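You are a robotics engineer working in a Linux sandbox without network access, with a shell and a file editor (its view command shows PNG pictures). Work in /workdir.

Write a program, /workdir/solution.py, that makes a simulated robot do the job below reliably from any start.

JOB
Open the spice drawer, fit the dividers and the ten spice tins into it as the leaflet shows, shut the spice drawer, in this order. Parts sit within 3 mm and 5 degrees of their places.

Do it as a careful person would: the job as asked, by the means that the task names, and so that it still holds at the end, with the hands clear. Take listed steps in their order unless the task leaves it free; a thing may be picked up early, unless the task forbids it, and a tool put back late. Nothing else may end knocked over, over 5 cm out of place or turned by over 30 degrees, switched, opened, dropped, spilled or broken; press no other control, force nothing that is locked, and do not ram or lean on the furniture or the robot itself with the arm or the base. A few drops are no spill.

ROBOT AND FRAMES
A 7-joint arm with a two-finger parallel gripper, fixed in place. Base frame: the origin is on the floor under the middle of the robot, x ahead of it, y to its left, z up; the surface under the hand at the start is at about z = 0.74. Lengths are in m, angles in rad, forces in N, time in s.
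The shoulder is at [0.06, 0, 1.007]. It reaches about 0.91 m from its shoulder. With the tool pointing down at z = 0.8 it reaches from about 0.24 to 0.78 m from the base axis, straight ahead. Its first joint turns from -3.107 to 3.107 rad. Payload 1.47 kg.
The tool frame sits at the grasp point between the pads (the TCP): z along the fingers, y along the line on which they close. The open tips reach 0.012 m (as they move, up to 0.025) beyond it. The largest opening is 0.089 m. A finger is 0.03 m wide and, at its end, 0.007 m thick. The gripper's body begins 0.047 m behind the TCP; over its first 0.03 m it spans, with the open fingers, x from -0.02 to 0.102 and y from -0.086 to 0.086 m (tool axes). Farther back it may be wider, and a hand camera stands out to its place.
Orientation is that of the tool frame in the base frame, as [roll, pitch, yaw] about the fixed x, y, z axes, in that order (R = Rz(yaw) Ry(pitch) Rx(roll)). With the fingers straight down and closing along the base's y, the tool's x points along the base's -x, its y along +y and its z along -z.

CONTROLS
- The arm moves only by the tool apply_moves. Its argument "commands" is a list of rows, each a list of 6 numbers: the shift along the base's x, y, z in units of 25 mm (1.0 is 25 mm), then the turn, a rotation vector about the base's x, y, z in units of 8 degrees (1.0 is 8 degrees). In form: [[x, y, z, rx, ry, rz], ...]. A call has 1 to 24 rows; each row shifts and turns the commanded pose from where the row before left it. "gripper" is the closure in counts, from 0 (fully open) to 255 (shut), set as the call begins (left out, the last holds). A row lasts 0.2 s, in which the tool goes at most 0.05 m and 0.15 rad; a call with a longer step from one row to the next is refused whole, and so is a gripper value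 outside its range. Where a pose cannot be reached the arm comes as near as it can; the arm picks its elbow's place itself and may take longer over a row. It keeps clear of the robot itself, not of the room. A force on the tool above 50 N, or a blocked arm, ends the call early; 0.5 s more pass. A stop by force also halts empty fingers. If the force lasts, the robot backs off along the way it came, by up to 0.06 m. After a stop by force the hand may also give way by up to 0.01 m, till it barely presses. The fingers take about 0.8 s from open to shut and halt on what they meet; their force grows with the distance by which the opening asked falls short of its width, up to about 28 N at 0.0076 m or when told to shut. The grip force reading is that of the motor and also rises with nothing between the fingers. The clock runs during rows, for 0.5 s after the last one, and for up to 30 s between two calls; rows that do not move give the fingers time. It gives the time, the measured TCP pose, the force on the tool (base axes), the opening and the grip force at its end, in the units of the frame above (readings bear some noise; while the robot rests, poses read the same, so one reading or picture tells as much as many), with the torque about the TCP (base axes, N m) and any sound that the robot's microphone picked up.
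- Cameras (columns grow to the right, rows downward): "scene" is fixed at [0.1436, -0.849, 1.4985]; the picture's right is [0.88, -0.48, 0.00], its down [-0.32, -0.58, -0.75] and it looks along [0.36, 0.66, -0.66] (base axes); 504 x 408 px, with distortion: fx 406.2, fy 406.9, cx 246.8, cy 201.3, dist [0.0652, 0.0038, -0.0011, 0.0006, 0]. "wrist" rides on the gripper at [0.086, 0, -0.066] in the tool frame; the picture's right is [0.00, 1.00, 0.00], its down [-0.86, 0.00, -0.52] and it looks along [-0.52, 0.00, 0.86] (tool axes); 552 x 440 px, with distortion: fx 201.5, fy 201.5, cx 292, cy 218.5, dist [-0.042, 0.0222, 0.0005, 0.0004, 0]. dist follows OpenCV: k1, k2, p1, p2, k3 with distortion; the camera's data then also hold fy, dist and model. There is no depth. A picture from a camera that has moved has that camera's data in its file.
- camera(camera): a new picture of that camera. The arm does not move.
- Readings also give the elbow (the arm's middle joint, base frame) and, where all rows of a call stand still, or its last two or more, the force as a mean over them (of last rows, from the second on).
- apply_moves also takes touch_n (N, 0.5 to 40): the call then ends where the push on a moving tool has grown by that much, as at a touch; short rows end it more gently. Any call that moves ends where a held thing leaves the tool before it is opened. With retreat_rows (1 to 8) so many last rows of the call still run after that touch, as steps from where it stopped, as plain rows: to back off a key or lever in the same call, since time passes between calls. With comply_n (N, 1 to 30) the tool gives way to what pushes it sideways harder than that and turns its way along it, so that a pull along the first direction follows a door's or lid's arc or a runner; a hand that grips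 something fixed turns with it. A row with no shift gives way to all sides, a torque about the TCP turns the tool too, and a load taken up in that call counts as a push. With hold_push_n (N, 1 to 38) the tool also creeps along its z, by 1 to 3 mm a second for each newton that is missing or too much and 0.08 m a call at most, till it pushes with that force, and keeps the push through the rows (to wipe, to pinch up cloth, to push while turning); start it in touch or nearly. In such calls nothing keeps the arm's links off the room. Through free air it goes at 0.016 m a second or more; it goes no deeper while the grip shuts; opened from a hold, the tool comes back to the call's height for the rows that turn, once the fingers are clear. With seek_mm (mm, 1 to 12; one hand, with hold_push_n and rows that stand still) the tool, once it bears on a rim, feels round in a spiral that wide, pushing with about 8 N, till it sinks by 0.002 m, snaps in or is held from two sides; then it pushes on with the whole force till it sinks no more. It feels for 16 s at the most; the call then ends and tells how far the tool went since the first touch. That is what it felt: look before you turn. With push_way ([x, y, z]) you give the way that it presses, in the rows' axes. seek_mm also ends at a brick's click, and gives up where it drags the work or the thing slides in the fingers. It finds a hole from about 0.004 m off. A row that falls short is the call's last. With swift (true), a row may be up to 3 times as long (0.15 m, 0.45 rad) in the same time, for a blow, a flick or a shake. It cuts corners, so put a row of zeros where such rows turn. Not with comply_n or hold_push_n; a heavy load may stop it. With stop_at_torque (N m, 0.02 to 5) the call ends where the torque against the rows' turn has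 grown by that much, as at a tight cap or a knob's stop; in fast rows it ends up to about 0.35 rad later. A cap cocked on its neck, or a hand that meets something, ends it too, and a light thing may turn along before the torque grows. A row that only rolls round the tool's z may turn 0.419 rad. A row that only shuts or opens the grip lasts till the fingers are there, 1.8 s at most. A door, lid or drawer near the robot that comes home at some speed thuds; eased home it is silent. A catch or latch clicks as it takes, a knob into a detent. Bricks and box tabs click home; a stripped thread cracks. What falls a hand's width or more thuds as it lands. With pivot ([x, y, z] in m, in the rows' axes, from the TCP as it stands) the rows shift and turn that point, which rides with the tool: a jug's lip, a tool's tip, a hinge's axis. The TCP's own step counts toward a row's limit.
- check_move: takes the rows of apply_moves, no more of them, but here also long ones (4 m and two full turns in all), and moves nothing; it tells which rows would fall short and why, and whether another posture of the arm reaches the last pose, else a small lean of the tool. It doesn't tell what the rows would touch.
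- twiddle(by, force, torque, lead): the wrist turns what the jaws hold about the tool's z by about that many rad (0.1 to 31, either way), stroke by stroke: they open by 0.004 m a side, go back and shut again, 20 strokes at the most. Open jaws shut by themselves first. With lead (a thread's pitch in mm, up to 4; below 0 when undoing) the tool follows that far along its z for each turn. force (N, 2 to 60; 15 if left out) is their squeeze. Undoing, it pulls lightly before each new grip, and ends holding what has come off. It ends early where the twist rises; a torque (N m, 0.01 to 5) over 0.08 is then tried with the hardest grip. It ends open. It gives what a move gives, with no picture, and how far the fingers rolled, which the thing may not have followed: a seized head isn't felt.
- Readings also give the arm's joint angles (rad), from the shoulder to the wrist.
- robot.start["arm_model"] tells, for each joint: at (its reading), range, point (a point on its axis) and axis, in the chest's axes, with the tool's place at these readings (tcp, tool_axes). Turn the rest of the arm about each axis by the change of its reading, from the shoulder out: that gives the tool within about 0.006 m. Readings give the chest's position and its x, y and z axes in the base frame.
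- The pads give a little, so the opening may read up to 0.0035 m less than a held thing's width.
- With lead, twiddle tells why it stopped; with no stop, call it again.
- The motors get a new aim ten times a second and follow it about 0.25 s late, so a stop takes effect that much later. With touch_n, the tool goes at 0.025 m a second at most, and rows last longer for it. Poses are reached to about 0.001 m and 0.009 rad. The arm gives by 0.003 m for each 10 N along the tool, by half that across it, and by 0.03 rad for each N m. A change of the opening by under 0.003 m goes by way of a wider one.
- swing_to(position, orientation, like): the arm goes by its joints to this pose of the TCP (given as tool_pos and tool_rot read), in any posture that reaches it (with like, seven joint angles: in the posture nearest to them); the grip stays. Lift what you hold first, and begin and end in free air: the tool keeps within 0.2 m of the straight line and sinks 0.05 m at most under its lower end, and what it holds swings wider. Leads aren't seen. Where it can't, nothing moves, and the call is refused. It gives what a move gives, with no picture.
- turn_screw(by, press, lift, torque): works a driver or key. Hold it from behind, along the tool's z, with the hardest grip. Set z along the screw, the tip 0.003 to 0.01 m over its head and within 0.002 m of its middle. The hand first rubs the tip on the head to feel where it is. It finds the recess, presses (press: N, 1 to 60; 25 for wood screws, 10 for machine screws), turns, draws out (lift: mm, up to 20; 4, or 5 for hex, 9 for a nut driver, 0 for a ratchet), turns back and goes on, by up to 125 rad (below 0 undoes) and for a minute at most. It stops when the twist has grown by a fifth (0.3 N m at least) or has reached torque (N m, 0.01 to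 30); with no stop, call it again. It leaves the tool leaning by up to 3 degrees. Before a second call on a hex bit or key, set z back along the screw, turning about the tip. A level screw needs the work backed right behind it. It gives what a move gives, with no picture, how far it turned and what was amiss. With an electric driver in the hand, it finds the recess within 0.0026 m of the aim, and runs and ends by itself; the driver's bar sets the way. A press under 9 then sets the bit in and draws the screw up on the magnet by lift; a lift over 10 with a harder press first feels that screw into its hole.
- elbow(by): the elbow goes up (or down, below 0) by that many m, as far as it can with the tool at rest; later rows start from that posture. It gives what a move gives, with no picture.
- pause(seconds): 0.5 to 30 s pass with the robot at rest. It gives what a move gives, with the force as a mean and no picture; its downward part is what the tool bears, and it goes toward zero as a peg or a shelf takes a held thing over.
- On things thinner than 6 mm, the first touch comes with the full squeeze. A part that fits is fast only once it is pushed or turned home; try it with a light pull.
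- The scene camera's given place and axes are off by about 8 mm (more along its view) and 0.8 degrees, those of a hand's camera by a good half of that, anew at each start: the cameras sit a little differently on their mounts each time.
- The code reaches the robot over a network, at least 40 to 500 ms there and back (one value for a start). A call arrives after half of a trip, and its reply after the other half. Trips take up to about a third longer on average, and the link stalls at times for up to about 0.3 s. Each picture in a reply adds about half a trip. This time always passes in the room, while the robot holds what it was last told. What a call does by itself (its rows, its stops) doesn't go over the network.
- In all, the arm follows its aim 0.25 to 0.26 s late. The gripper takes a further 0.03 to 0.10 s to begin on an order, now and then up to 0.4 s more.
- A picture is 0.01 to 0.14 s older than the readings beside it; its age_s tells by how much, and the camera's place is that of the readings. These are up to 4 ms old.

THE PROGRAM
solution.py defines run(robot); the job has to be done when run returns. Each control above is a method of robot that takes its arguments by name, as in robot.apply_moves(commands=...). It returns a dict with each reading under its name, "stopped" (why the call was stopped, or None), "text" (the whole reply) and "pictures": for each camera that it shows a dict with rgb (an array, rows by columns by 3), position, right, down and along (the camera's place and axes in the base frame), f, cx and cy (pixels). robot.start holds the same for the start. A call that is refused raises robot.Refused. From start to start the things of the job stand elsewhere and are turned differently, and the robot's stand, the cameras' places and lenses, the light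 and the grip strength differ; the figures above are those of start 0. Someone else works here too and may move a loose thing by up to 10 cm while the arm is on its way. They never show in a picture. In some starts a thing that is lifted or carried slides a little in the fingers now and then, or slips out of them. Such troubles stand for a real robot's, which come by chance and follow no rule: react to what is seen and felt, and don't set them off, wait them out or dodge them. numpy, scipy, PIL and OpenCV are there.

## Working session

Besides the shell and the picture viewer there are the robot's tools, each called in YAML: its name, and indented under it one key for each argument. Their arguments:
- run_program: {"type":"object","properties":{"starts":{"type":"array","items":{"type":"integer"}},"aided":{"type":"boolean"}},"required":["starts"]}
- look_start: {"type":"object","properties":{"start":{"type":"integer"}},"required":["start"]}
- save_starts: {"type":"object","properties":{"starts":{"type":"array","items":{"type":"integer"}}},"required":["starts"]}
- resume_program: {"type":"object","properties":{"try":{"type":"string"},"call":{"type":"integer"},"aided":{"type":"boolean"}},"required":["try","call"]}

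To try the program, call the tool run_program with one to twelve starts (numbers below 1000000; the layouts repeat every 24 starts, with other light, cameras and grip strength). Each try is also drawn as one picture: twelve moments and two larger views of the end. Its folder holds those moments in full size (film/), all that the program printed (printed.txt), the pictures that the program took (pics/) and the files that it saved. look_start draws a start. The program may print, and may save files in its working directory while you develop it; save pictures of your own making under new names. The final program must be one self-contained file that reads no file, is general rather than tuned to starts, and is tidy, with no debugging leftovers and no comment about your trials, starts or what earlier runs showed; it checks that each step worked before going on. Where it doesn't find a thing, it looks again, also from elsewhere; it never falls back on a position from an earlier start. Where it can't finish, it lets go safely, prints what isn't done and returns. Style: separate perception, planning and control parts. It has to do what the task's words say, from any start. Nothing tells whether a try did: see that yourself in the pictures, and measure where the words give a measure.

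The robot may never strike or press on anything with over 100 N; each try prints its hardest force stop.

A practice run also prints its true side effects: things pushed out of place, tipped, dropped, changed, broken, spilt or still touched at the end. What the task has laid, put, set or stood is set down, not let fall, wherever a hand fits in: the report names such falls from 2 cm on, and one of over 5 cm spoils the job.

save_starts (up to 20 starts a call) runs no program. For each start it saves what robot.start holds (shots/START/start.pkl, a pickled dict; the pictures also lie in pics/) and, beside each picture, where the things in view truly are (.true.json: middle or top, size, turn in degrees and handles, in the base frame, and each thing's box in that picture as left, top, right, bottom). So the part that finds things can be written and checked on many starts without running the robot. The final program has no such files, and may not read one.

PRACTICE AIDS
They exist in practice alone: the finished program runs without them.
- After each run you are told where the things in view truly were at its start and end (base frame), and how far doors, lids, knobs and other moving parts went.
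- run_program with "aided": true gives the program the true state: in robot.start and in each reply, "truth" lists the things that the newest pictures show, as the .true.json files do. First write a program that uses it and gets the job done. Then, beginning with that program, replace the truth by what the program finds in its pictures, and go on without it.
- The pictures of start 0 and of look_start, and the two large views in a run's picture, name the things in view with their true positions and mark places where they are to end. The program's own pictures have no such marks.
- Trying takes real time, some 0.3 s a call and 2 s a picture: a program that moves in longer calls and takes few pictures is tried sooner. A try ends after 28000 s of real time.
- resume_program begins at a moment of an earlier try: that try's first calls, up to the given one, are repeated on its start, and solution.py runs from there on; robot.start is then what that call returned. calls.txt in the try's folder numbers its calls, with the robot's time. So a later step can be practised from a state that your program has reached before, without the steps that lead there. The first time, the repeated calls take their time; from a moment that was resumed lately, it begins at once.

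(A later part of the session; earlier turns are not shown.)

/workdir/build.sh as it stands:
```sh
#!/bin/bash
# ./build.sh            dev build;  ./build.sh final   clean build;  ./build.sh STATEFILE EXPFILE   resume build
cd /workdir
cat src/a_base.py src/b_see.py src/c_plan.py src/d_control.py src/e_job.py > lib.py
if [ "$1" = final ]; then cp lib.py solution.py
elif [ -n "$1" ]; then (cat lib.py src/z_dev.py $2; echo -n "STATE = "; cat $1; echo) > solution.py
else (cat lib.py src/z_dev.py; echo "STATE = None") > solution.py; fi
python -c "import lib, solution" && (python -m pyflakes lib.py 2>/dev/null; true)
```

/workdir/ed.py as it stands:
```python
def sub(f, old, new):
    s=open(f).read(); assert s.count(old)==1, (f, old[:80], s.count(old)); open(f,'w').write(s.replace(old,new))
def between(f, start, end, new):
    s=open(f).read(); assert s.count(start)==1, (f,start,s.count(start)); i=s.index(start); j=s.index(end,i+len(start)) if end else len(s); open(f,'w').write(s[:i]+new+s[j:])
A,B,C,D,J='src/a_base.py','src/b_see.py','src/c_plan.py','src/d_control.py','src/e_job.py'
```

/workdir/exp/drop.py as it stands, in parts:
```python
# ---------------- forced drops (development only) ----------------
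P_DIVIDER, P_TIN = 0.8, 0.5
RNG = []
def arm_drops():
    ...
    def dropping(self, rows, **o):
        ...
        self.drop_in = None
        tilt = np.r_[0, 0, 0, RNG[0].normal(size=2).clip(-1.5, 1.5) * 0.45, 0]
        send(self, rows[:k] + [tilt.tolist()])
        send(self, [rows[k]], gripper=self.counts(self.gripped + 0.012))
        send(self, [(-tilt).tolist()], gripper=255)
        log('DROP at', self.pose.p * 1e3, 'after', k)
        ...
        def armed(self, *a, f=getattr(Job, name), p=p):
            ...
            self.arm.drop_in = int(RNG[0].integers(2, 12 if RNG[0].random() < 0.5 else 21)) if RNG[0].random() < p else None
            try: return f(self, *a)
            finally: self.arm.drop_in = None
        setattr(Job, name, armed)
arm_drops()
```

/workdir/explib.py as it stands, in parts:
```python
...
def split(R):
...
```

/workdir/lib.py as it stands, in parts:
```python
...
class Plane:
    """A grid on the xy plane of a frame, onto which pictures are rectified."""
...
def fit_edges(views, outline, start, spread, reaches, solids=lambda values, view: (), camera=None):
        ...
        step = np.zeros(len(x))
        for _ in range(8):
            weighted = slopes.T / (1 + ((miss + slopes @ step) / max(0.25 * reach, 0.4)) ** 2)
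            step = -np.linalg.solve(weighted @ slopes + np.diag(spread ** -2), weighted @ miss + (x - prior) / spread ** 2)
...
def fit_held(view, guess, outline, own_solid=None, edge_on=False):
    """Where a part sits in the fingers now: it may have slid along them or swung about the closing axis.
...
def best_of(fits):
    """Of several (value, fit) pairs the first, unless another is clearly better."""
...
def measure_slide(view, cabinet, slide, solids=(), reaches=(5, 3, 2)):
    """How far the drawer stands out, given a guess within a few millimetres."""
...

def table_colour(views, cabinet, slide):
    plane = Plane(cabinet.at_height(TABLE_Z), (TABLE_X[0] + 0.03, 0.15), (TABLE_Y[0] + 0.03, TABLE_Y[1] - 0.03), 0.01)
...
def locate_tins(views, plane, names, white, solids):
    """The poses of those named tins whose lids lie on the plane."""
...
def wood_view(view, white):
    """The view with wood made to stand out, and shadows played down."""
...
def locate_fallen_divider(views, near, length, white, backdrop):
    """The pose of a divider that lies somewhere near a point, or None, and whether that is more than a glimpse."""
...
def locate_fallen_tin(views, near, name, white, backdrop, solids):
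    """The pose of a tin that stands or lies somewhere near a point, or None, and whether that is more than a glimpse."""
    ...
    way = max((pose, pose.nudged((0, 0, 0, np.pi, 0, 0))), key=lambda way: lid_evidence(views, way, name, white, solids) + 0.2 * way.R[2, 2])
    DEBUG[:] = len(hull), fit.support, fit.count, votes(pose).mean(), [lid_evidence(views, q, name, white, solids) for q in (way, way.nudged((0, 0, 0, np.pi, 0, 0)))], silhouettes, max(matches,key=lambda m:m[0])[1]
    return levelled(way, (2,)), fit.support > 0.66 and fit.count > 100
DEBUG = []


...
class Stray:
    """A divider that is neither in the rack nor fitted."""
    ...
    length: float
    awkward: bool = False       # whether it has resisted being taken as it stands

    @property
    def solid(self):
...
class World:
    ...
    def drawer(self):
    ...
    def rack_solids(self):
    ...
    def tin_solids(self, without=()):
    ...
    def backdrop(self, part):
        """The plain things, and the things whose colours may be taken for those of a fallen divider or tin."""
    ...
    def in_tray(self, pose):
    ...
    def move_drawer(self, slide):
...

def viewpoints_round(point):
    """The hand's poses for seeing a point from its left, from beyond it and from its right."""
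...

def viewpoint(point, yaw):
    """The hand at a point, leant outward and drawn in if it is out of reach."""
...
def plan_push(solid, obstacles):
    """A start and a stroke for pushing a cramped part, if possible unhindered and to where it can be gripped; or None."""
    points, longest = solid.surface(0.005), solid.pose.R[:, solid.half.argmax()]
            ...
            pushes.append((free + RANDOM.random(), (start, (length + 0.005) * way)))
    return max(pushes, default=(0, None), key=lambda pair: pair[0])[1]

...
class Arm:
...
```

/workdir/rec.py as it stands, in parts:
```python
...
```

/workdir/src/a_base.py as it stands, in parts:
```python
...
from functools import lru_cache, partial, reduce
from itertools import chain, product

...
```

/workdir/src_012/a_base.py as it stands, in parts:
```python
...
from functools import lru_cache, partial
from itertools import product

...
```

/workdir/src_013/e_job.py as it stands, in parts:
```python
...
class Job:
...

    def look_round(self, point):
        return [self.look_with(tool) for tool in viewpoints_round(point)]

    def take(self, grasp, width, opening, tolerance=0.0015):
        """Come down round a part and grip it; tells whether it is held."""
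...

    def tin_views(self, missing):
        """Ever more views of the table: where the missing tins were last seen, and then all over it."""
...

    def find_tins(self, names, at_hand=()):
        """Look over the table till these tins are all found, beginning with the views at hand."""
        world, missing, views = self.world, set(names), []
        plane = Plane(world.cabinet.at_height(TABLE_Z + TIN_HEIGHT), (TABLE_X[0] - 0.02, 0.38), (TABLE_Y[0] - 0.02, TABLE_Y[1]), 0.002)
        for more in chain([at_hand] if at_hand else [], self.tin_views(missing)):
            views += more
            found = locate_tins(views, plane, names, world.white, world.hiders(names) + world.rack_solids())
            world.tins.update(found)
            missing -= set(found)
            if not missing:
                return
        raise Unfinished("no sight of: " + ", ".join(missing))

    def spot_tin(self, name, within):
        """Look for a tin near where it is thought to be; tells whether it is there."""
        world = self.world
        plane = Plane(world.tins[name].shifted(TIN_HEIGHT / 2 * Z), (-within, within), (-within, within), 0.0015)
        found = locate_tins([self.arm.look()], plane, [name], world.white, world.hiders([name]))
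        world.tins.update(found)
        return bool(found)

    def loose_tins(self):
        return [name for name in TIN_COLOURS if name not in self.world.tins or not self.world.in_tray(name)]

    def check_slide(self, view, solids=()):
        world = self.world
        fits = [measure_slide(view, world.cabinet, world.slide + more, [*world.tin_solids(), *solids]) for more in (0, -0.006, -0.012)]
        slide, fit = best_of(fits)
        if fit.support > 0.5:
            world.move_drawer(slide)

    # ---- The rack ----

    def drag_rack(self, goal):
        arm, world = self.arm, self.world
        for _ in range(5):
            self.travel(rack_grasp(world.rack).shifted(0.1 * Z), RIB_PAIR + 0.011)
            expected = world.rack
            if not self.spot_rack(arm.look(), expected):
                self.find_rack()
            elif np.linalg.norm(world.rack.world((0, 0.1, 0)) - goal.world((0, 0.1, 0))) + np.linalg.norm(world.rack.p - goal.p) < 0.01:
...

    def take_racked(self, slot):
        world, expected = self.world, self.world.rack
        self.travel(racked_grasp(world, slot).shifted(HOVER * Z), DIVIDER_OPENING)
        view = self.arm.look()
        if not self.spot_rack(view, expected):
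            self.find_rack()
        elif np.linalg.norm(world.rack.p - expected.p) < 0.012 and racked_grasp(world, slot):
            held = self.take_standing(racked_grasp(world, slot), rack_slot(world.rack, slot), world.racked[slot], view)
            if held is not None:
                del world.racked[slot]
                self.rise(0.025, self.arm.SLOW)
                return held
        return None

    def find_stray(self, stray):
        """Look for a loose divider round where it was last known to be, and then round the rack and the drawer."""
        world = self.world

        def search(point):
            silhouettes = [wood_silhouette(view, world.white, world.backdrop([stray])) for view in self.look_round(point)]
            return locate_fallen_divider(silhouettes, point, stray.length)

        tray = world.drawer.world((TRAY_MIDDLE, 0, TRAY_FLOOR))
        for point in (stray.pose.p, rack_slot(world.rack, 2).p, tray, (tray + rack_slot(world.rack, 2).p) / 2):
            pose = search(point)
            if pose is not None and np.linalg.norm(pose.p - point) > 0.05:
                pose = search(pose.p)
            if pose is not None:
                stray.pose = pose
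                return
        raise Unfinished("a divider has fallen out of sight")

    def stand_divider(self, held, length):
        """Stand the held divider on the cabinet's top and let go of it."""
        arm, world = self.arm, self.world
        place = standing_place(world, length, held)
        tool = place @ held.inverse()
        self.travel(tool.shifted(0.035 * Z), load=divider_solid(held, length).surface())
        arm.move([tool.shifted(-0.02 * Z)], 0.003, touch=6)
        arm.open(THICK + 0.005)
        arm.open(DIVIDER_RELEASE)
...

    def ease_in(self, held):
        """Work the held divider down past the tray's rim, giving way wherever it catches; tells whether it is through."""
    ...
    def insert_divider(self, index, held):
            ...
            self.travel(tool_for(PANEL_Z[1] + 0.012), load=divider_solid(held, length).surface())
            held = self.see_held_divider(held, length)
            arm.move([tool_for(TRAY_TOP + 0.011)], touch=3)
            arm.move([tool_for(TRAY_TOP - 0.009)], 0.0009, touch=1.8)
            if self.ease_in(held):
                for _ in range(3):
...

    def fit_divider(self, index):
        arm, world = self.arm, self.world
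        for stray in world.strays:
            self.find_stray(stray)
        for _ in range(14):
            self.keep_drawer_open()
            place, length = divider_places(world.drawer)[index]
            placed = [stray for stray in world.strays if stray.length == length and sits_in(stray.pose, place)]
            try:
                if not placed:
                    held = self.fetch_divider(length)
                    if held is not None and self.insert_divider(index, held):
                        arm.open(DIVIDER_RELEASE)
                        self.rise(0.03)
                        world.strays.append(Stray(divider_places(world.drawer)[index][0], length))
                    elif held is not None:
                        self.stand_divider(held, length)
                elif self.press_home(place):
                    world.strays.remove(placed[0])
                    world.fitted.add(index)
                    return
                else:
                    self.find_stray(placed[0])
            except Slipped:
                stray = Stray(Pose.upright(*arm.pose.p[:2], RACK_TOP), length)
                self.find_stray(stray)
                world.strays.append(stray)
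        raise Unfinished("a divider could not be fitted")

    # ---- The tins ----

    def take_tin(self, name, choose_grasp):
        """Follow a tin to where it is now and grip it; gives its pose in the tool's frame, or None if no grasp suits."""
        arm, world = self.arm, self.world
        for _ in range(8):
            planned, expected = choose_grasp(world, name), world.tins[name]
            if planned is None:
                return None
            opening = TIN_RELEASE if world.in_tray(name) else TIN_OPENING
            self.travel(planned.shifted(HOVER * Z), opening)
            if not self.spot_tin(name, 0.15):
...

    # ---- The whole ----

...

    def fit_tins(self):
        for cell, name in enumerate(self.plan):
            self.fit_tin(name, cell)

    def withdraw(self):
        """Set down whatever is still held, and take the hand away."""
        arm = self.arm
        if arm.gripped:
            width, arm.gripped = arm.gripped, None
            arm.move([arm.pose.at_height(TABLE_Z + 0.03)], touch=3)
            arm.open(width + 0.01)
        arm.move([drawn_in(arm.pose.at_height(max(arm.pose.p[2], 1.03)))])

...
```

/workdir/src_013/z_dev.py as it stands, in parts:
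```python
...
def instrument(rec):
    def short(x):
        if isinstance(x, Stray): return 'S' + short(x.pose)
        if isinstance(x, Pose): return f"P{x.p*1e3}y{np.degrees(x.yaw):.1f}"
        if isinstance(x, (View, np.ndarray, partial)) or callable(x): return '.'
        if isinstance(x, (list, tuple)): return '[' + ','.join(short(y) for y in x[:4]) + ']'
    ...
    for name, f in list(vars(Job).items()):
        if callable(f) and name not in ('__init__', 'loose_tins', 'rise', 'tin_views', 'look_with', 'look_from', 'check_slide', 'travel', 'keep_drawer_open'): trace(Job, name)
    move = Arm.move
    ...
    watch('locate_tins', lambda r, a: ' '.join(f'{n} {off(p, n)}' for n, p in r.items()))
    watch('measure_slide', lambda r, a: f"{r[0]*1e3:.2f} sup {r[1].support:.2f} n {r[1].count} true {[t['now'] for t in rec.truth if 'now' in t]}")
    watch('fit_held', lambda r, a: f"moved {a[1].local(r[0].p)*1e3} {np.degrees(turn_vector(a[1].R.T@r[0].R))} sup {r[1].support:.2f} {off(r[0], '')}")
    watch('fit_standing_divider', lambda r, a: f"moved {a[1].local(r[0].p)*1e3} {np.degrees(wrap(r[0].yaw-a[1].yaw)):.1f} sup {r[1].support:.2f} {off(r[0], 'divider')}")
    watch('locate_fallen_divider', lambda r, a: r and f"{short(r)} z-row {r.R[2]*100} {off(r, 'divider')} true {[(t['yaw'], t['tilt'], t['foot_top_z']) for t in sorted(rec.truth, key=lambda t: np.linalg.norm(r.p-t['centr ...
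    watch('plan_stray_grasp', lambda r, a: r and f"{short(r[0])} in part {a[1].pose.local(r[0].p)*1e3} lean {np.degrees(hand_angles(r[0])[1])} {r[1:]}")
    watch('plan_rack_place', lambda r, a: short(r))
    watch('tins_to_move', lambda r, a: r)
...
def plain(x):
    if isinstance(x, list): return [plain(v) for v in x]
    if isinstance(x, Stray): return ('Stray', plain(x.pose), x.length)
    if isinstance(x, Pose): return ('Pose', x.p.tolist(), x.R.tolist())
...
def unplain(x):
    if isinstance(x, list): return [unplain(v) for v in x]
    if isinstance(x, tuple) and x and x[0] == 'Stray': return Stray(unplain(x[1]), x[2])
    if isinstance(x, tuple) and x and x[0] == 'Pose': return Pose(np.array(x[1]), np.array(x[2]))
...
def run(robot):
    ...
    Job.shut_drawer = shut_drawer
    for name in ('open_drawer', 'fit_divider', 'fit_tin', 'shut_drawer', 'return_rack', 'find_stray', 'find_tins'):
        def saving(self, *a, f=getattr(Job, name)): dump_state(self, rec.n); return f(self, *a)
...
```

```bash
cd /workdir && cat > p4.py <<'E'
from ed import *
# ---- perception
sub(B,'''def table_colour(''','''def locate_drawer(view, cabinet, slide, solids):
    """How far the drawer stands out: about as far as expected or else anywhere along its travel; None if the view does not show it."""
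    value, fit = best_of([measure_slide(view, cabinet, slide + more, solids) for more in (0, -0.006, -0.012)])
    if fit.support > 0.5:
        return value
    fits = [measure_slide(view, cabinet, guess, solids) for guess in np.linspace(0, TRAVEL, 30)]
    clear = [(fit.support * fit.count, value) for value, fit in fits if fit.support > 0.7 and fit.count > 60]
    return max(clear)[1] if clear else None


def table_colour(''')
# ---- planning
between(C,'def viewpoints_round(','def viewpoint(','''def viewpoints_round(point, obstacles, spin=0.0):
    """The hand's poses for seeing a point from its left, from beyond it and from its right, high enough to miss what may have fallen there."""
    heights, yaws = HeightMap(obstacles, 0.02), bearing(point) + np.pi + spin + np.radians([-85, 0, 85])
    tools = [viewpoint(point - 0.05 * heading(yaw) + 0.17 * Z, yaw) for yaw in yaws]
    return [drawn_in(tool.shifted(max(0.075 - heights.headroom(arm_points(tool, FULL_OPENING)), 0) * Z)) for tool in tools]


def search_points(world, near):
    """Where to look for a lost part: first near a point, then at the rack and the drawer, then all over the table."""
    likely = [world.rack.at_height(RACK_TOP).p, *world.drawer.world([(0.06, y, TRAY_FLOOR) for y in (0.1, -0.1)])]
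    spread = [world.cabinet.world((x, y, TRAY_FLOOR)) for x, y in product((-0.17, 0.06), np.linspace(-0.5, 0.5, 5))]
    return [near] + [point for points in (likely, spread) for point in sorted(points, key=lambda point: np.linalg.norm(point - near))]


''')
# ---- job
between(J,'    def look_round(self, point):','    def take(','''    def look_round(self, point, spin):
        return [self.look_with(tool) for tool in viewpoints_round(point, self.world.obstacles(), spin)]

''')
between(J,'    def tin_views(self, missing):','    # ---- The rack ----','''    def find_tins(self, names, at_hand=()):
        """Look over the table till these tins are all found, beginning with the views at hand."""
        world, missing, views = self.world, set(names), []
        plane = Plane(world.cabinet.at_height(TABLE_Z + TIN_HEIGHT), (TABLE_X[0] - 0.02, 0.38), (TABLE_Y[0] - 0.02, TABLE_Y[1]), 0.002)
        for spots in [TIN_VIEWS, *FURTHER_VIEWS]:
            views += at_hand if at_hand and not views else [self.look_from(*spot) for spot in spots]
            found = locate_tins(views, plane, names, world.white, world.hiders(names) + world.rack_solids())
            world.tins.update(found)
            missing -= set(found)
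            if missing <= set(world.tins):
                break
        for name in missing:
            self.find_tin(name, world.tins[name].p if name in world.tins else world.cabinet.world((-0.1, -0.3, TRAY_FLOOR)))

    def spot_tin(self, name, within):
        """Look for an upright tin near where it is thought to be; tells whether it is there."""
        world, view = self.world, self.arm.look()
        if world.in_tray(world.tins[name]):
            self.check_slide(view)
        plane = Plane(world.tins[name].shifted(TIN_HEIGHT / 2 * Z), (-within, within), (-within, within), 0.0015)
        found = locate_tins([view], plane, [name], world.white, world.hiders([name]))
        world.tins.update(found)
        return bool(found)

    def search(self, locate, near, what):
        """Look round a point, round whatever is glimpsed from there and then elsewhere, till locate is sure of a pose."""
        for point in search_points(self.world, near):
            for spin in (0.0, 0.4, -0.4):
                views = self.look_round(point, spin)
                self.check_slide(min(views, key=lambda view: abs(wrap(hand_angles(view.tool)[0] - self.world.cabinet.yaw - np.pi))))
                pose, sure = locate(views, point)
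                if pose is None:
                    break
                if sure and np.linalg.norm(pose.p - point) < 0.06:
                    return pose
                point = pose.p
        raise Unfinished(f"{what} was not found")

    def find_tin(self, name, near):
        """Find a tin however it stands or lies."""
        world = self.world

        def locate(views, point):
            plane = Plane(Pose.upright(*point[:2], TABLE_Z + TIN_HEIGHT), (-0.25, 0.25), (-0.25, 0.25), 0.002)
            hiders = world.hiders([name]) + world.rack_solids()
            standing = locate_tins(views, plane, [name], world.white, hiders)
            if standing:
                return standing[name], True
            return locate_fallen_tin(views, point, name, world.white, world.backdrop(name), hiders + [table_solid(world.cabinet)])

        world.tins[name] = self.search(locate, near, f"the {name} tin")

    def find_stray(self, stray):
        """Find a loose divider however it stands or lies."""
        def locate(views, point):
            return locate_fallen_divider(views, point, stray.length, self.world.white, self.world.backdrop(stray))

        stray.pose = self.search(locate, stray.pose.p, "a divider")

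    def check_slide(self, view, solids=()):
        world = self.world
        slide = locate_drawer(view, world.cabinet, world.slide, [*world.tin_solids(), *solids])
        if slide is not None:
            world.move_drawer(slide)

    # ---- Parts that have fallen ----

    def leave_slipped(self):
        """Take the hand away from a part that has left it; gives the point at which to look for that."""
        beneath = self.arm.pose.at_height(TRAY_FLOOR).p
        self.rise(HOVER, self.arm.SLOW)
        return beneath

    def reach_in(self, grasp):
        """Bring the hand towards a grasp along its own axis; tells whether it got there, or nearly."""
        arm = self.arm
        self.travel(backed_off(grasp.tool, HOVER), grasp.opening)
        if not arm.move([backed_off(grasp.tool, 0.025)], arm.SLOW, touch=3):
            arm.settle(backed_off(grasp.tool, 0.025), 0.001, tries=3)
            arm.move([backed_off(grasp.tool, -0.008 if grasp.width == HIGH else 0)], 0.003, touch=3)
        return grasp.tool.local(arm.pose.p)[2] > (-0.0005 if grasp.width == HIGH else -0.005)

    def grip_fallen(self, solid, without):
        """Grip a part however it lies, or else push it to a better place; gives its pose in the tool's frame, or None."""
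        arm, obstacles = self.arm, self.world.obstacles(without) + [table_solid(self.world.cabinet)]
        grasp, stroke = plan_grasp(solid, obstacles), None
        if grasp is None:
            grasp, stroke = plan_push(solid, obstacles)
        if grasp is None:
            return None
        if self.reach_in(grasp):
            if stroke is not None:
                arm.move([grasp.tool.shifted(stroke)], 0.003, touch=6)
                arm.move([arm.aim.shifted(-0.005 * unit(stroke))])
            elif arm.squeeze(grasp.width):
                return squared_up(arm.pose.inverse() @ solid.pose, grasp.width)
            else:
                arm.open(grasp.opening)
        arm.move([drawn_in(backed_off(arm.aim, HOVER))], arm.SLOW)
        return None

    def lift_out(self):
        """Lift the held part from among its neighbours, upward or along the hand, and let go if it is caught there."""
        arm = self.arm
        if all(arm.move([drawn_in(arm.aim.shifted(0.045 * way))], 0.005, touch=8) for way in (Z, -arm.aim.R[:, 2])):
            arm.open(arm.gripped + 0.006)
            arm.move([drawn_in(backed_off(arm.aim, 0.03))], arm.SLOW)
            raise Slipped

''')
between(J,'    def take_racked(self, slot):','    def ease_in(','''    def take_racked(self, slot):
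        """Grip a divider in the rack; one that does not stand there as it should counts as loose from then on."""
        world, expected = self.world, self.world.rack
        planned, held = racked_grasp(world, slot), None
        if planned is not None:
            self.travel(planned.shifted(HOVER * Z), DIVIDER_OPENING)
            view = self.arm.look()
            if not self.spot_rack(view, expected):
                self.find_rack()
            if np.linalg.norm(world.rack.p - expected.p) > 0.012:
                return None
            held = self.take_standing(world.rack @ expected.inverse() @ planned, rack_slot(world.rack, slot), world.racked[slot], view)
        stray = Stray(rack_slot(world.rack, slot), world.racked.pop(slot))
        if held is None:
            world.strays.append(stray)
            self.find_stray(stray)
        else:
            self.rise(0.025, self.arm.SLOW)
        return held

    def stand_divider(self, held, length):
        """Put the held divider down on the cabinet's top, minding that it may hang lower than it is thought to."""
        arm, world = self.arm, self.world
        stray = Stray(standing_place(world, length, held), length)
        tool = stray.pose @ held.inverse()
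        self.travel(tool.shifted(0.07 * Z), load=Box(held, (length / 2, THICK, HIGH / 2 + 0.04)).surface())
        for _ in range(2):
            arm.move([tool.shifted(-0.02 * Z)], 0.004, touch=7)
            if arm.pose.p[2] < tool.p[2] + 0.004:
                break
        arm.open(THICK + 0.005)
        arm.open(DIVIDER_OPENING)
        arm.move([drawn_in(backed_off(arm.aim, 0.035))], 0.005)
        world.strays.append(stray)
        if not is_standing(stray.pose):
            self.find_stray(stray)

    def turn_up(self, held, length):
        """Lay a divider that is held flat on the drawer's front and grip its upper edge; gives its pose in the tool's frame."""
        arm, world = self.arm, self.world
        self.travel((ledge_place(world, length, held) @ held.inverse()).shifted(0.025 * Z), load=divider_solid(held, length).surface())
        self.check_slide(arm.look(), [divider_solid(arm.pose @ held, length)])
        place = ledge_place(world, length, held)
        tool = place @ held.inverse()
        if not arm.move([tool.shifted(0.008 * Z)], 0.004, touch=3):
            arm.settle(tool.shifted(0.008 * Z), 0.001)
            arm.move([tool.shifted(-0.008 * Z)], arm.CREEP, touch=3)
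        arm.open(FLAT_OPENING)
        self.rise(0.03, arm.SLOW)
        (first, opening), *further = ledge_grasps(world, place)
        self.travel(backed_off(first, 0.04), opening)
        if not arm.move([first], 0.004, touch=3):
            arm.settle(first, 0.001)
            for tool, opening in further:
                arm.move([tool], 0.003, opening=opening)
            if arm.squeeze(THICK):
                self.rise(0.03, arm.SLOW)
                return Pose((tip_reach(THICK) - LEDGE_GRIP + HIGH / 2) * Z, np.diag([-1.0, 1.0, -1.0]))
            arm.open(DIVIDER_OPENING)
        arm.move([backed_off(arm.aim, 0.04)], arm.SLOW)
        raise Slipped

    def right_divider(self, stray):
        """Pick up a divider however it lies and stand it up, or else come a step nearer to that."""
        held = self.grip_fallen(stray.solid, [stray])
        if held is None:
            self.find_stray(stray)
            return
        self.world.strays.remove(stray)
        self.lift_out()
        self.stand_divider(self.turn_up(held, stray.length) if self.arm.gripped > HIGH / 2 else held, stray.length)

    def take_stray(self, stray, planned):
        """Grip a loose divider that stands upright; gives its pose in the tool's frame, or None."""
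        self.travel(planned.shifted(HOVER * Z), DIVIDER_OPENING)
        held = self.take_standing(planned, Pose.upright(*stray.pose.p, stray.pose.yaw), stray.length, self.arm.look(), [stray])
        if held is None:
            stray.setbacks += 1
            self.find_stray(stray)
        else:
            self.world.strays.remove(stray)
            self.rise(0.025, self.arm.SLOW)
        return held

    def fetch_divider(self, length):
        """Get a divider of this length into the hand, or else come a step nearer to that; gives its pose in the tool's frame, or None."""
        world = self.world
        stray = next((stray for stray in world.strays if stray.length == length), None)
        if stray is None:
            slots = [slot for slot in sorted(world.racked, reverse=True) if world.racked[slot] == length]
            return self.take_racked(next((slot for slot in slots if racked_grasp(world, slot)), slots[0]))
        if is_standing(stray.pose) and stray.setbacks < 2:
            planned = divider_grasp(Pose.upright(*stray.pose.p, stray.pose.yaw), length, world.obstacles([stray]))
            if planned is not None:
                return self.take_stray(stray, planned)
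        self.right_divider(stray)
        return None

    def see_held_divider(self, held, length):
        """The held divider's pose in the tool's frame as the camera shows it, or None if it has swung out of its place."""
        view = self.arm.look()
        pose, fit = fit_held(wood_view(view, self.world.white), view.tool @ held, partial(divider_outline, length),
                             partial(divider_solid, length=length), edge_on=length == SHORT)
        self.check_slide(view, [divider_solid(pose, length)])
        return view.tool.inverse() @ pose if fit.support > 0.6 else held if fit.support > 0.4 else None

''')
sub(J,'''            held = self.see_held_divider(held, length)
''','''            held = self.see_held_divider(held, length)
            if held is None:
                break
''')
between(J,'    def fit_divider(self, index):','    # ---- The whole ----','''    def fit_divider(self, index):
        arm, world = self.arm, self.world
        for _ in range(24):
            self.keep_drawer_open()
            place, length = divider_places(world.drawer)[index]
            placed = next((stray for stray in world.strays if stray.length == length and stray.setbacks < 2 and sits_in(stray.pose, place)), None)
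            try:
                if placed is None:
                    held = self.fetch_divider(length)
                    if held is not None and self.insert_divider(index, held):
                        arm.open(DIVIDER_RELEASE)
                        self.rise(0.03)
                        world.strays.append(Stray(divider_places(world.drawer)[index][0], length))
                    elif held is not None:
                        self.stand_divider(held, length)
                elif self.press_home(place):
                    world.strays.remove(placed)
                    world.fitted.add(index)
                    return
                else:
                    placed.setbacks += 1
                    self.find_stray(placed)
            except Slipped:
                world.strays.append(Stray(Pose.upright(*self.leave_slipped()), length))
                self.find_stray(world.strays[-1])
        raise Unfinished("a divider could not be fitted")

    # ---- The tins ----

    def take_tin(self, name, choose_grasp):
        """Follow an upright tin to where it is now and grip it; gives its pose in the tool's frame, or None."""
        arm, world = self.arm, self.world
        for _ in range(4):
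            planned, expected = choose_grasp(world, name), world.tins[name]
            if planned is None:
                break
            opening = TIN_RELEASE if world.in_tray(expected) else TIN_OPENING
            self.travel(planned.shifted(HOVER * Z), opening)
            if not self.spot_tin(name, 0.15):
                self.find_tin(name, expected.p)
            moved = world.tins[name].p - expected.p
            if np.linalg.norm(moved) < 0.006 and is_upright(world.tins[name]):
                if np.linalg.norm(arm.pose.p - planned.p) > HOVER + 0.01:
                    self.travel(planned.shifted(HOVER * Z), opening)
                if self.take(planned.shifted(moved), 2 * TIN_RADIUS, opening):
                    return arm.pose.inverse() @ Pose.upright(*world.tins[name].p, hand_angles(arm.pose)[0])
                self.find_tin(name, expected.p)
        return None

    def set_tin_down(self, name, tool, held, floor):
        """Lower the held tin till it rests on a floor and let go; tells whether it got down that far."""
        arm = self.arm
        if not arm.move([tool.shifted(0.004 * Z)], touch=3):
            arm.move([tool.shifted(-0.007 * Z)], arm.CREEP, touch=2.5)
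        if arm.pose.p[2] > tool.p[2] + 0.014:
            return False
        arm.settle(tool.at_height(arm.pose.p[2] + 0.0005), 0.001 if floor == TRAY_FLOOR else 0.003, held.world([(0, 0, -TIN_HEIGHT / 2)]))
        self.world.tins[name] = Pose.upright(*(arm.pose @ held).p[:2], floor + TIN_HEIGHT / 2)
        arm.open(TIN_RELEASE)
        self.rise(0.016, 0.004)
        self.rise(HOVER - 0.016)
        return True

    def lay_tin_aside(self, name, held):
        world = self.world
        for _ in range(3):
            tool = plan_parking(world, name, held)
            if tool is None:
                break
            self.travel(tool.shifted(0.025 * Z), load=tin_solid(held).surface(), without=[name])
            if self.set_tin_down(name, tool, held, TABLE_Z):
                return
            self.find_tins([other for other, pose in world.tins.items() if other != name and not world.in_tray(pose)])
        raise Unfinished(f"there is no room for the {name} tin")

    def park_tin(self, name):
        """Stand a tin on a free place of the table, or else come a step nearer to that."""
        world = self.world
        try:
            held = self.take_tin(name, any_tin_grasp)
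            if held is None:
                self.find_tin(name, world.tins[name].p)
                held = self.grip_fallen(tin_solid(world.tins[name]), [name])
                if held is None:
                    self.find_tin(name, world.tins[name].p)
                    return
                self.lift_out()
            self.lay_tin_aside(name, held)
        except Slipped:
            self.find_tin(name, self.leave_slipped())

    def place_tin(self, name, cell, held):
        """Set the held tin into its cell; tells whether it went in."""
        arm, world = self.arm, self.world
        if self.tin_miss(name, cell) < 0.009 and self.set_tin_down(name, cell_place(world.drawer, cell) @ held.inverse(), held, TRAY_FLOOR):
            return True
        above = cell_place(world.drawer, cell).at_height(PANEL_Z[1] + TIN_HEIGHT / 2)
        self.travel(above @ held.inverse(), load=tin_solid(held).surface(), without=[name])
        for attempt in range(3):
            view = arm.look()
            pose, fit = fit_held(view, view.tool @ held, tin_outline)
            slid = (view.tool @ held).local(pose.world(-TIN_HEIGHT / 2 * Z))[:2]
            if fit.support > 0.5 and (attempt or np.linalg.norm(slid) > 0.005):
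                held = view.tool.inverse() @ pose
            self.check_slide(view, [tin_solid(pose)])
            tool = cell_place(world.drawer, cell) @ held.inverse()
            arm.move([tool.shifted(0.052 * Z)])
            if self.set_tin_down(name, tool, held, TRAY_FLOOR):
                return True
            arm.move([above @ held.inverse()])
        return False

    def tin_miss(self, name, cell):
        return np.linalg.norm(self.world.tins[name].p - cell_place(self.world.drawer, cell).p)

    def fit_tin(self, name, cell):
        for _ in range(14):
            self.keep_drawer_open()
            held = self.take_tin(name, upright_tin_grasp)
            try:
                if held is None:
                    self.park_tin(name)
                elif not self.place_tin(name, cell, held):
                    self.lay_tin_aside(name, held)
                elif self.spot_tin(name, 0.045) and self.tin_miss(name, cell) < 0.0018:
                    return
            except Slipped:
                self.find_tin(name, self.leave_slipped())
        raise Unfinished(f"the {name} tin could not be fitted")

    def tin_stays(self, name, cell):
        """Whether a fitted tin is still seen at its place."""
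        self.travel(upright_tin_grasp(self.world, name).shifted(HOVER * Z), TIN_RELEASE)
        return self.spot_tin(name, 0.045) and self.tin_miss(name, cell) < 0.0023

''')
between(J,'    def fit_tins(self):','    def withdraw(','''    def fit_tins(self):
        """Fit the tins, then look at each once more, as the later ones may have brushed the earlier."""
        due = cells = [(name, cell) for cell, name in enumerate(self.plan)]
        for _ in range(4):
            for name, cell in due:
                self.fit_tin(name, cell)
            due = [(name, cell) for name, cell in cells if not self.tin_stays(name, cell)]
            if not due:
                return
        raise Unfinished("the tins do not stay at their places")

''')
sub(C,'''    awkward: bool = False       # whether it has resisted being taken as it stands
''','''    setbacks: int = 0           # how often it has resisted being taken or pressed home as it stands
''')
sub(C,'''    """A start and a stroke for pushing a cramped part, if possible unhindered and to where it can be gripped; or None."""''','''    """A start and a stroke for pushing a cramped part, if possible unhindered and to where it can be gripped; both None if there is none."""''')
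sub(C,"return max(pushes, default=(0, None), key=lambda pair: pair[0])[1]","return max(pushes, default=(0, (None, None)), key=lambda pair: pair[0])[1]")
sub(A,"from itertools import chain, product","from itertools import product")
E
python p4.py && ./build.sh && grep -n "make_way" -A18 src/e_job.py | head -30
```

```text
253:    def make_way(self):
254-        """Move the rack and the tins out of the drawer's way, and look that it is clear."""
255-        world = self.world
256-        for _ in range(4):
257-            place = plan_rack_place(world)
258-            if place is None:
259-                raise Unfinished("there is no room for the rack beside the open drawer")
260-            in_way, rack_stays = tins_to_move(world), np.allclose(place.p, world.rack.p) and np.allclose(place.R, world.rack.R)
261-            if rack_stays and not in_way:
262-                return
263-            if not rack_stays:
264-                self.rack_home = self.rack_home or world.rack
265-                self.drag_rack(place)
266-            for name in in_way:
267-                self.park_tin(name)
268-            self.find_tins(list(TIN_COLOURS))
269-        raise Unfinished("the drawer's way could not be cleared")
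270-
271-    def return_rack(self):
--
666:    steps = [("look over the table", job.survey), ("clear the drawer's way", job.make_way), ("open the drawer", job.open_drawer),
667-             ("fit the dividers", job.fit_dividers), ("fit the tins", job.fit_tins), ("shut the drawer", job.shut_drawer),
668-             ("put the rack back", job.return_rack)]
669-    try:
670-        while steps:
671-            steps[0][1]()
672-            print("Done:", steps.pop(0)[0])
673-    except (Unfinished, robot.Refused) as trouble:
674-        print(f"Stopped, as {trouble}. Not done:", "; ".join(step for step, _ in steps))
675-    job.withdraw()
```

```bash
cd /workdir && cat > p5.py <<'E'
from ed import *
sub(J,'''        for _ in range(4):
            place = plan_rack_place(world)''','''        for _ in range(8):
            place = plan_rack_place(world)''')
sub(J,"        for name in missing:\n            self.find_tin(","        for name in sorted(missing):\n            self.find_tin(")
sub(J,'''                if held is None:
                    self.find_tin(name, world.tins[name].p)
                    return
                self.lift_out()''','''                if held is None:
                    return
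                self.lift_out()''')
sub(J,'''            if not self.spot_rack(view, expected):
                self.find_rack()
            if np.linalg.norm(world.rack.p - expected.p) > 0.012:
                return None
''','''            if self.spot_rack(view, expected) and np.linalg.norm(world.rack.p - expected.p) > 0.012:
                return None
''')
Zf='src/z_dev.py'
between(Zf,"    watch('locate_fallen_divider'","    watch('plan_rack_place'",'''    def truly(p, word): return [(t['yaw'], t['tilt'], t['foot_top_z']) for t in sorted([t for t in rec.truth if word in t['name']], key=lambda t: np.linalg.norm(p.p-t['centre']))[:1]]
    watch('locate_fallen_divider', lambda r, a: r[0] and f"{r[1]} {short(r[0])} z-row {r[0].R[2]*100} {off(r[0], 'divider')} true {truly(r[0], 'divider')}")
    watch('locate_fallen_tin', lambda r, a: r[0] and f"{r[1]} {short(r[0])} axis {r[0].R[:, 2]*100} {off(r[0], a[2])} true {truly(r[0], a[2])}")
    def grasp(g, solid): return g and f"w{g.width*1e3:.0f} o{g.opening*1e3:.0f} {short(g.tool)} in part {solid.pose.local(g.tool.p)*1e3} lean {np.degrees(hand_angles(g.tool)[1])} cost {g.cost:.2f}"
    watch('plan_grasp', lambda r, a: grasp(r, a[0]))
    watch('plan_push', lambda r, a: f"{grasp(r[0], a[0])} {None if r[1] is None else r[1]*1e3}")
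    watch('plan_parking', lambda r, a: r and f"{short(r)} lean {np.degrees(hand_angles(r)[1])} axis {(r @ a[2]).R[:, 2]*100}")
    watch('locate_drawer', lambda r, a: f"{r and round(r*1e3, 2)} from {a[2]*1e3:.2f} true {[t['now'] for t in rec.truth if 'now' in t]}")
''')
between(Zf,"    watch('measure_slide'","    watch('fit_held'",'')
sub(Zf,"return ('Stray', plain(x.pose), x.length)","return ('Stray', plain(x.pose), x.length, x.setbacks)")
sub(Zf,"return Stray(unplain(x[1]), x[2])","return Stray(unplain(x[1]), *x[2:])")
sub(Zf,"'find_stray', 'find_tins'):","'find_stray', 'find_tins', 'find_tin', 'grip_fallen', 'lay_tin_aside'):")
sub(Zf,"('__init__', 'loose_tins', 'rise', 'tin_views', 'look_with', 'look_from', 'check_slide', 'travel', 'keep_drawer_open')","('__init__', 'rise', 'look_with', 'look_from', 'check_slide', 'travel', 'keep_drawer_open', 'search', 'look_round')")
sub(Zf,"        if isinstance(x, Stray): return 'S' + short(x.pose)\n","        if isinstance(x, Stray): return 'S' + short(x.pose)\n        if isinstance(x, (Box, Grasp)): return '.'\n")
s=open(B).read()
i=s.index("    DEBUG[:] ="); j=s.index("\n",i)+1
s=s[:i]+s[j:]; s=s.replace("DEBUG = []\n",""); open(B,'w').write(s)
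E
python p5.py && ./build.sh && cat st.py && cat > t64.py <<'E'
# false positives / misses of locate_drawer with wrong expectations, on recorded views
from st import *
import glob
for run in sys.argv[1:]:
    R=load_rec(run); ns=sorted(int(f.split('_')[-1][:-4]) for f in glob.glob(f'runs/{run}/state_*.txt'))
    out=[]
    for n in [i for i,(name,k,r) in enumerate(R) if name=='camera' and i>ns[2]][::2]:
        st=state(run,max(m for m in ns if m<=n)); w=st['w']
        if w.slide<0.17: continue
        v=views(R,st,[n])[0]; T=[t['now'] for t in R[n][2]['truth'] if 'now' in t]
        t=time.time(); a=locate_drawer(v,w.cabinet,w.slide,w.tin_solids()); b=locate_drawer(v,w.cabinet,0.11,w.tin_solids())
        out.append(f"{n}:{T and T[0]}|{a and round(a*1e3,1)}|{b and round(b*1e3,1)}")
    print(run,' '.join(out),f'{time.time()-t:.1f}s',flush=True)
E
python t64.py 013_start10 013_start19
```

```text
from rec import *
import ast, os, sys
def unplain(x):
    if isinstance(x, list): return [unplain(v) for v in x]
    if isinstance(x, tuple) and x and x[0] == 'Stray': return Stray(unplain(x[1]), x[2])
    if isinstance(x, tuple) and x and x[0] == 'Pose': return Pose(np.array(x[1]), np.array(x[2]))
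    if isinstance(x, tuple) and x and x[0] == 'array': return np.array(x[1])
    if isinstance(x, dict): return {k: unplain(v) for k, v in x.items()}
    return x
def states(run): return sorted(int(f[6:-4]) for f in os.listdir(f'runs/{run}') if f.startswith('state_'))
def state(run,n=None):
    n=max(k for k in states(run) if n is None or k<=n)
    st=unplain(ast.literal_eval(open(f'runs/{run}/state_{n}.txt').read())); st['w']=World(**{k:v for k,v in st['world'].items() if k in World.__dataclass_fields__}); cam=Camera(); cam.error=st['error']; st['cam']=cam
    return st
def views(R,st,idx):
    out=[]
    for i in idx:
        w=next(R[j][2]['width'] for j in range(i,-1,-1) if 'width' in R[j][2])
        out.append(View(R[i][2]['pictures']['wrist'],st['cam'],st['on_tool'],w))
    return out
def cams(R,after=0): return [i for i in range(after,len(R)) if R[i][0]=='camera' and 'wrist' in R[i][2]['pictures']]
def crop(v,p,r=90,s=2):
    u=np.round(v.project(p)).astype(int); im=cv2.copyMakeBorder(bgr(v),r,r,r,r,cv2.BORDER_CONSTANT)
    u=np.clip(u,0,[im.shape[1]-2*r-1,im.shape[0]-2*r-1])
    return cv2.resize(im[u[1]:u[1]+2*r,u[0]:u[0]+2*r],None,fx=s,fy=s,interpolation=cv2.INTER_CUBIC)
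013_start10 115:0.175|None|None 134:0.1734|None|None 146:0.1734|173.9|102.7 150:0.1734|None|None 169:0.1734|174.2|174.2 198:0.168|168.8|168.8 202:0.168|168.5|168.5 206:0.168|168.9|112.1 210:0.168|169.1|110.4 228:0.168|168.8|168.8 259:0.1709|172.0|172.0 269:0.1709|171.7|171.7 273:0.1709|171.7|171.9 291:0.1719|172.9|172.9 313:0.1682|168.9|168.9 356:0.1746|175.4|111.9 366:0.1746|175.0|103.2 370:0.1746|175.4|110.9 377:0.1746|175.5|175.5 387:0.1746|175.7|98.6 399:0.1745|175.4|175.4 407:0.1745|175.4|175.4 416:0.1745|175.7|None 428:0.1745|175.1|175.1 439:0.1745|175.4|175.4 443:0.1745|175.3|None 450:0.1745|175.2|175.2 459:0.1745|175.3|101.7 470:0.1745|175.2|103.2 474:0.1745|175.2|101.7 486:0.1745|175.3|175.3 498:0.1745|175.0|111.9 502:0.1745|174.9|174.9 506:0.1745|174.7|97.1 510:0.1745|175.8|105.4 522:0.1745|175.1|175.1 533:0.1745|175.3|107.9 537:0.1745|175.1|175.1 545:0.1745|175.1|175.1 555:0.1745|None|None 568:0.1745|175.1|175.1 575:0.1745|175.2|175.2 584:0.1745|175.3|98.6 0.4s
013_start19 70:0.175|175.8|175.8 84:0.175|175.8|175.8 88:0.175|175.7|175.7 102:0.175|175.6|175.6 132:0.172|None|None 145:0.172|172.4|109.7 149:0.172|None|None 174:0.1711|172.0|None 178:0.1711|171.5|95.0 193:0.1711|171.6|171.6 197:0.1711|171.8|102.5 206:0.1711|172.0|172.0 227:0.1694|170.2|98.2 231:0.1694|170.4|104.7 235:0.1694|170.2|95.5 240:0.1694|170.0|102.9 0.4s
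```

```bash
cd /workdir && cat > p6.py <<'E'
from ed import *
between(B,'def locate_drawer(','def table_colour(','''def locate_drawer(view, cabinet, slide, solids):
    """How far the drawer stands out, which is likely to be as expected; None if the view does not show it."""
    fits = [measure_slide(view, cabinet, guess, solids) for guess in (slide, *np.linspace(0, TRAVEL, 30))]
    value, fit = max(fits, key=lambda pair: pair[1].support ** 2 * pair[1].count * (1.15 if pair is fits[0] else 1))
    return value if fit.support > (0.5 if abs(value - slide) < 0.012 else 0.7) and fit.count > 40 else None


''')
E
python p6.py && ./build.sh && sed -i 's/\[::2\]:/[::1]:/' t64.py && cat > t64.py <<'E'
from st import *
import glob
for run in sys.argv[1:]:
    R=load_rec(run); ns=states(run); out=[]; good=none=0; errs=[]
    for n in [i for i,(name,k,r) in enumerate(R) if name=='camera' and i>ns[2] and 'wrist' in r['pictures']]:
        st=state(run,n); w=st['w']
        T=[t['now'] for t in R[n][2]['truth'] if 'now' in t]
        if not T: continue
        v=views(R,st,[n])[0]
        for exp in (T[0],0.11 if T[0]>0.1 else 0.0):
            a=locate_drawer(v,w.cabinet,exp,w.tin_solids())
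            if a is None: none+=1
            elif abs(a-T[0])<0.002: good+=1; errs.append(a-T[0])
            else:
                f=measure_slide(v,w.cabinet,a,w.tin_solids())[1]; g=measure_slide(v,w.cabinet,T[0],w.tin_solids())[1]
                out.append(f"{n}:exp {exp*1e3:.0f} true {T[0]*1e3:.0f} got {a*1e3:.1f} ({f.support:.2f},{f.count}) vs ({g.support:.2f},{g.count})")
    print(run,good,none,np.mean(errs)*1e3,np.std(errs)*1e3,'\n  '+'\n  '.join(out),flush=True)
E
(python t64.py 013_start10 012_start24 > m1.txt &  python t64.py 013_start19 013_start2 012_start28 > m2.txt; wait); cat m1.txt m2.txt
```

```text
013_start10 156 34 0.6884145792692697 0.23621076067981056 
  508:exp 110 true 174 got 168.1 (1.00,66) vs (1.00,66)
  510:exp 110 true 174 got 38.9 (0.96,45) vs (0.78,67)
012_start24 68 21 0.7714047852787042 0.23569746320039747 
  287:exp 110 true 169 got 99.0 (0.65,122) vs (0.93,40)
013_start19 52 16 0.6796922639003683 0.18579690836916743 
  
013_start2 117 19 0.5651073919565875 0.32828566435787276 
  151:exp 175 true 175 got 147.6 (0.88,51) vs (1.00,30)
  151:exp 110 true 175 got 147.6 (0.88,51) vs (1.00,30)
  174:exp 174 true 174 got 133.5 (0.80,49) vs (1.00,12)
  174:exp 110 true 174 got 133.5 (0.80,49) vs (1.00,12)
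  223:exp 171 true 171 got 118.2 (0.86,69) vs (0.86,7)
  223:exp 110 true 171 got 118.2 (0.86,69) vs (0.86,7)
012_start28 50 29 0.5202945965168495 0.2107534509371622 
  181:exp 175 true 175 got 133.7 (0.95,62) vs (0.76,50)
  181:exp 110 true 175 got 133.7 (0.95,62) vs (0.76,50)
  221:exp 110 true 175 got 109.3 (0.45,64) vs (1.00,6)
  258:exp 175 true 175 got 146.2 (0.71,189) vs (0.59,189)
  258:exp 110 true 175 got 146.2 (0.71,189) vs (0.59,189)
```

```bash
cd /workdir && cat > p7.py <<'E'
from ed import *
between(B,'def locate_drawer(','def table_colour(','''def locate_drawer(view, cabinet, slide, solids):
    """How far the drawer stands out: about as far as expected, unless the view plainly shows it elsewhere; None if it shows neither."""
    fits = [best_of([measure_slide(view, cabinet, slide + more, solids) for more in (0, -0.006, -0.012)])]
    if fits[0][1].support < 0.8:
        elsewhere = [measure_slide(view, cabinet, guess, solids) for guess in np.linspace(0, TRAVEL, 30)]
        fits += [(value, fit) for value, fit in elsewhere if fit.support > 0.85 and fit.count > 80]
    value, fit = max(fits, key=lambda pair: pair[1].support * pair[1].count)
    return value if fit.support > 0.5 and fit.count > 25 else None


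''')
E
python p7.py && ./build.sh && sed -i 's/for exp in (T\[0\],0.11 if T\[0\]>0.1 else 0.0):/for exp in (T[0],T[0]+0.025):/' t64.py
(python t64.py 013_start10 012_start24 013_start7 > m1.txt &  python t64.py 013_start19 013_start2 012_start28 012_start32 > m2.txt; wait); cat m1.txt m2.txt
```

```text
013_start10 141 41 0.6917172914371178 0.23374704056091195 
  98:exp 25 true 0 got 14.7 (0.52,52) vs (1.00,53)
  144:exp 198 true 173 got 189.0 (0.59,39) vs (0.77,43)
  146:exp 198 true 173 got 181.7 (0.58,62) vs (0.78,55)
  148:exp 198 true 173 got 189.6 (0.55,53) vs (1.00,58)
  387:exp 200 true 175 got 183.4 (0.63,41) vs (0.95,40)
  401:exp 199 true 174 got 182.5 (0.57,63) vs (0.94,65)
  479:exp 199 true 174 got 191.4 (0.52,162) vs (0.81,206)
  500:exp 199 true 174 got 189.5 (0.85,155) vs (0.99,194)
  506:exp 199 true 174 got 182.6 (0.82,114) vs (0.99,130)
  515:exp 199 true 174 got 190.5 (0.60,206) vs (0.82,250)
012_start24 67 19 0.7730361809414517 0.2529517409544243 
  233:exp 194 true 169 got 178.5 (0.80,35) vs (0.97,37)
  247:exp 169 true 169 got 156.8 (1.00,31) vs (0.95,39)
  274:exp 169 true 169 got 162.5 (0.66,38) vs (0.55,47)
  354:exp 194 true 169 got 177.2 (0.78,27) vs (0.94,31)
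013_start7 70 24 0.3956065613175146 0.3532327236512395 
  251:exp 194 true 169 got 184.5 (0.54,26) vs (0.77,22)
  279:exp 192 true 167 got 182.4 (0.55,29) vs (0.79,24)
013_start19 47 18 0.6679147497209732 0.1857852136757817 
  176:exp 171 true 171 got 163.6 (0.90,87) vs (0.83,102)
  176:exp 196 true 171 got 163.6 (0.90,87) vs (0.83,102)
  235:exp 194 true 169 got 186.0 (0.53,53) vs (1.00,42)
013_start2 107 29 0.5547532560862739 0.3391898141673567 
  184:exp 199 true 174 got 190.0 (0.62,48) vs (0.96,46)
  186:exp 199 true 174 got 182.2 (0.50,179) vs (0.83,167)
  190:exp 199 true 174 got 190.7 (0.57,42) vs (1.00,49)
  334:exp 171 true 171 got 164.3 (0.67,27) vs (0.61,31)
  412:exp 195 true 170 got 179.0 (0.53,32) vs (0.80,25)
  448:exp 195 true 170 got 178.1 (0.59,37) vs (1.00,28)
012_start28 35 47 0.49036394444552933 0.24226209608441848 
  101:exp 199 true 174 got 46.5 (0.90,91) vs (0.69,218)
  273:exp 200 true 175 got 186.8 (0.71,52) vs (0.00,0)
012_start32 53 34 0.49263758330378815 0.2531551797519686 
  232:exp 175 true 175 got 161.4 (0.63,75) vs (0.25,63)
  301:exp 198 true 173 got 180.9 (0.66,29) vs (0.97,29)
  385:exp 197 true 172 got 186.7 (0.52,44) vs (0.91,66)
```

```bash
cd /workdir && cat > p7.py <<'E'
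from ed import *
between(B,'def locate_drawer(','def table_colour(','''def locate_drawer(view, cabinet, slide, solids):
    """How far the drawer stands out: about as far as expected, unless the view plainly shows it elsewhere; None if it shows neither."""
    value, fit = best_of([measure_slide(view, cabinet, slide + more, solids) for more in (0, -0.006, -0.012)])
    if fit.support < 0.9:
        fits = [measure_slide(view, cabinet, guess, solids) for guess in np.linspace(0, TRAVEL, 30)]
        elsewhere, other = max(fits, key=lambda pair: pair[1].support * pair[1].count)
        if other.support > max(0.78, fit.support + 0.12):
            value, fit = elsewhere, other
    return value if fit.support > 0.55 and fit.count > (110 if max(slide, value) > TRAVEL / 2 else 45) else None


''')
E
python p7.py && ./build.sh && sed -i 's/for exp in (T\[0\],T\[0\]+0.025):/for exp in (T[0],T[0]+0.025,T[0]+0.008):/; s/if a is None: none+=1/if a is None: none+=1; out+=[f"{n} none with held"] if exp==T[0] and R[n-1][2].get("width",1)<0.047 and R[n-1][2].get("gripper_force",0)>10 else []/' t64.py
(python t64.py 013_start10 012_start24 013_start7 012_start47 > m1.txt &  python t64.py 013_start19 013_start2 012_start28 012_start32 > m2.txt; wait); cat m1.txt m2.txt
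```

```text
Still running in the background as job /tmp/bash_jobs.1000/e65d9996b6b0 (pid 6593).
```

```bash
cd /workdir && cat m1.txt m2.txt | cut -c1-120 | head -90
```

```text
013_start10 200 88 0.6877138624602145 0.23094652290610135 
  
012_start24 96 39 0.7534109273010505 0.22727193845246169 
  
013_start7 97 47 0.33931283985253 0.32754370217610845 
  
012_start47 90 42 0.4377169883193181 0.2007386831658639 
  
013_start19 60 42 0.6717981992612352 0.17551928918918747 
  
013_start2 148 65 0.5548555248896636 0.33946439736442685 
  
012_start28 68 58 0.521261622670199 0.18962467617474946 
  
012_start32 82 53 0.4574719946612152 0.20704907122198246 
  
```

```bash
cd /workdir && python - <<'E'
from ed import *
f='exp/drop.py'
sub(f,"P_DIVIDER, P_TIN = 0.8, 0.5","P_DIVIDER, P_TIN = 0.7, 0.3")
sub(f,"RNG[0].normal(size=2).clip(-1.5, 1.5) * 0.45, 0]","RNG[0].normal(size=2).clip(-1.5, 1.5) * 0.45, 0]\n        reps = int(RNG[0].integers(1, 6)) if self.gripped > 0.043 and self.pose.p[2] > 0.85 else 1")
sub(f,"rows[:k] + [tilt.tolist()])","rows[:k] + [tilt.tolist()] * reps)")
sub(f,"[(-tilt).tolist()], gripper=255)","[(-tilt).tolist()] * reps, gripper=255)")
sub(f,"            try: return f(self, *a)\n","            try: return f(self, *a)\n            except Unfinished as e:\n                print('FAILED', a, e); log('FAILED', a, e); self.withdraw()\n                if self.world.strays: raise\n")
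E
./build.sh none.txt exp/drop.py && rm -rf src_014 && cp -r src src_014 && tail -5 solution.py
```

```text
            finally: self.arm.drop_in = None
        setattr(Job, name, armed)
arm_drops()
STATE = None
```

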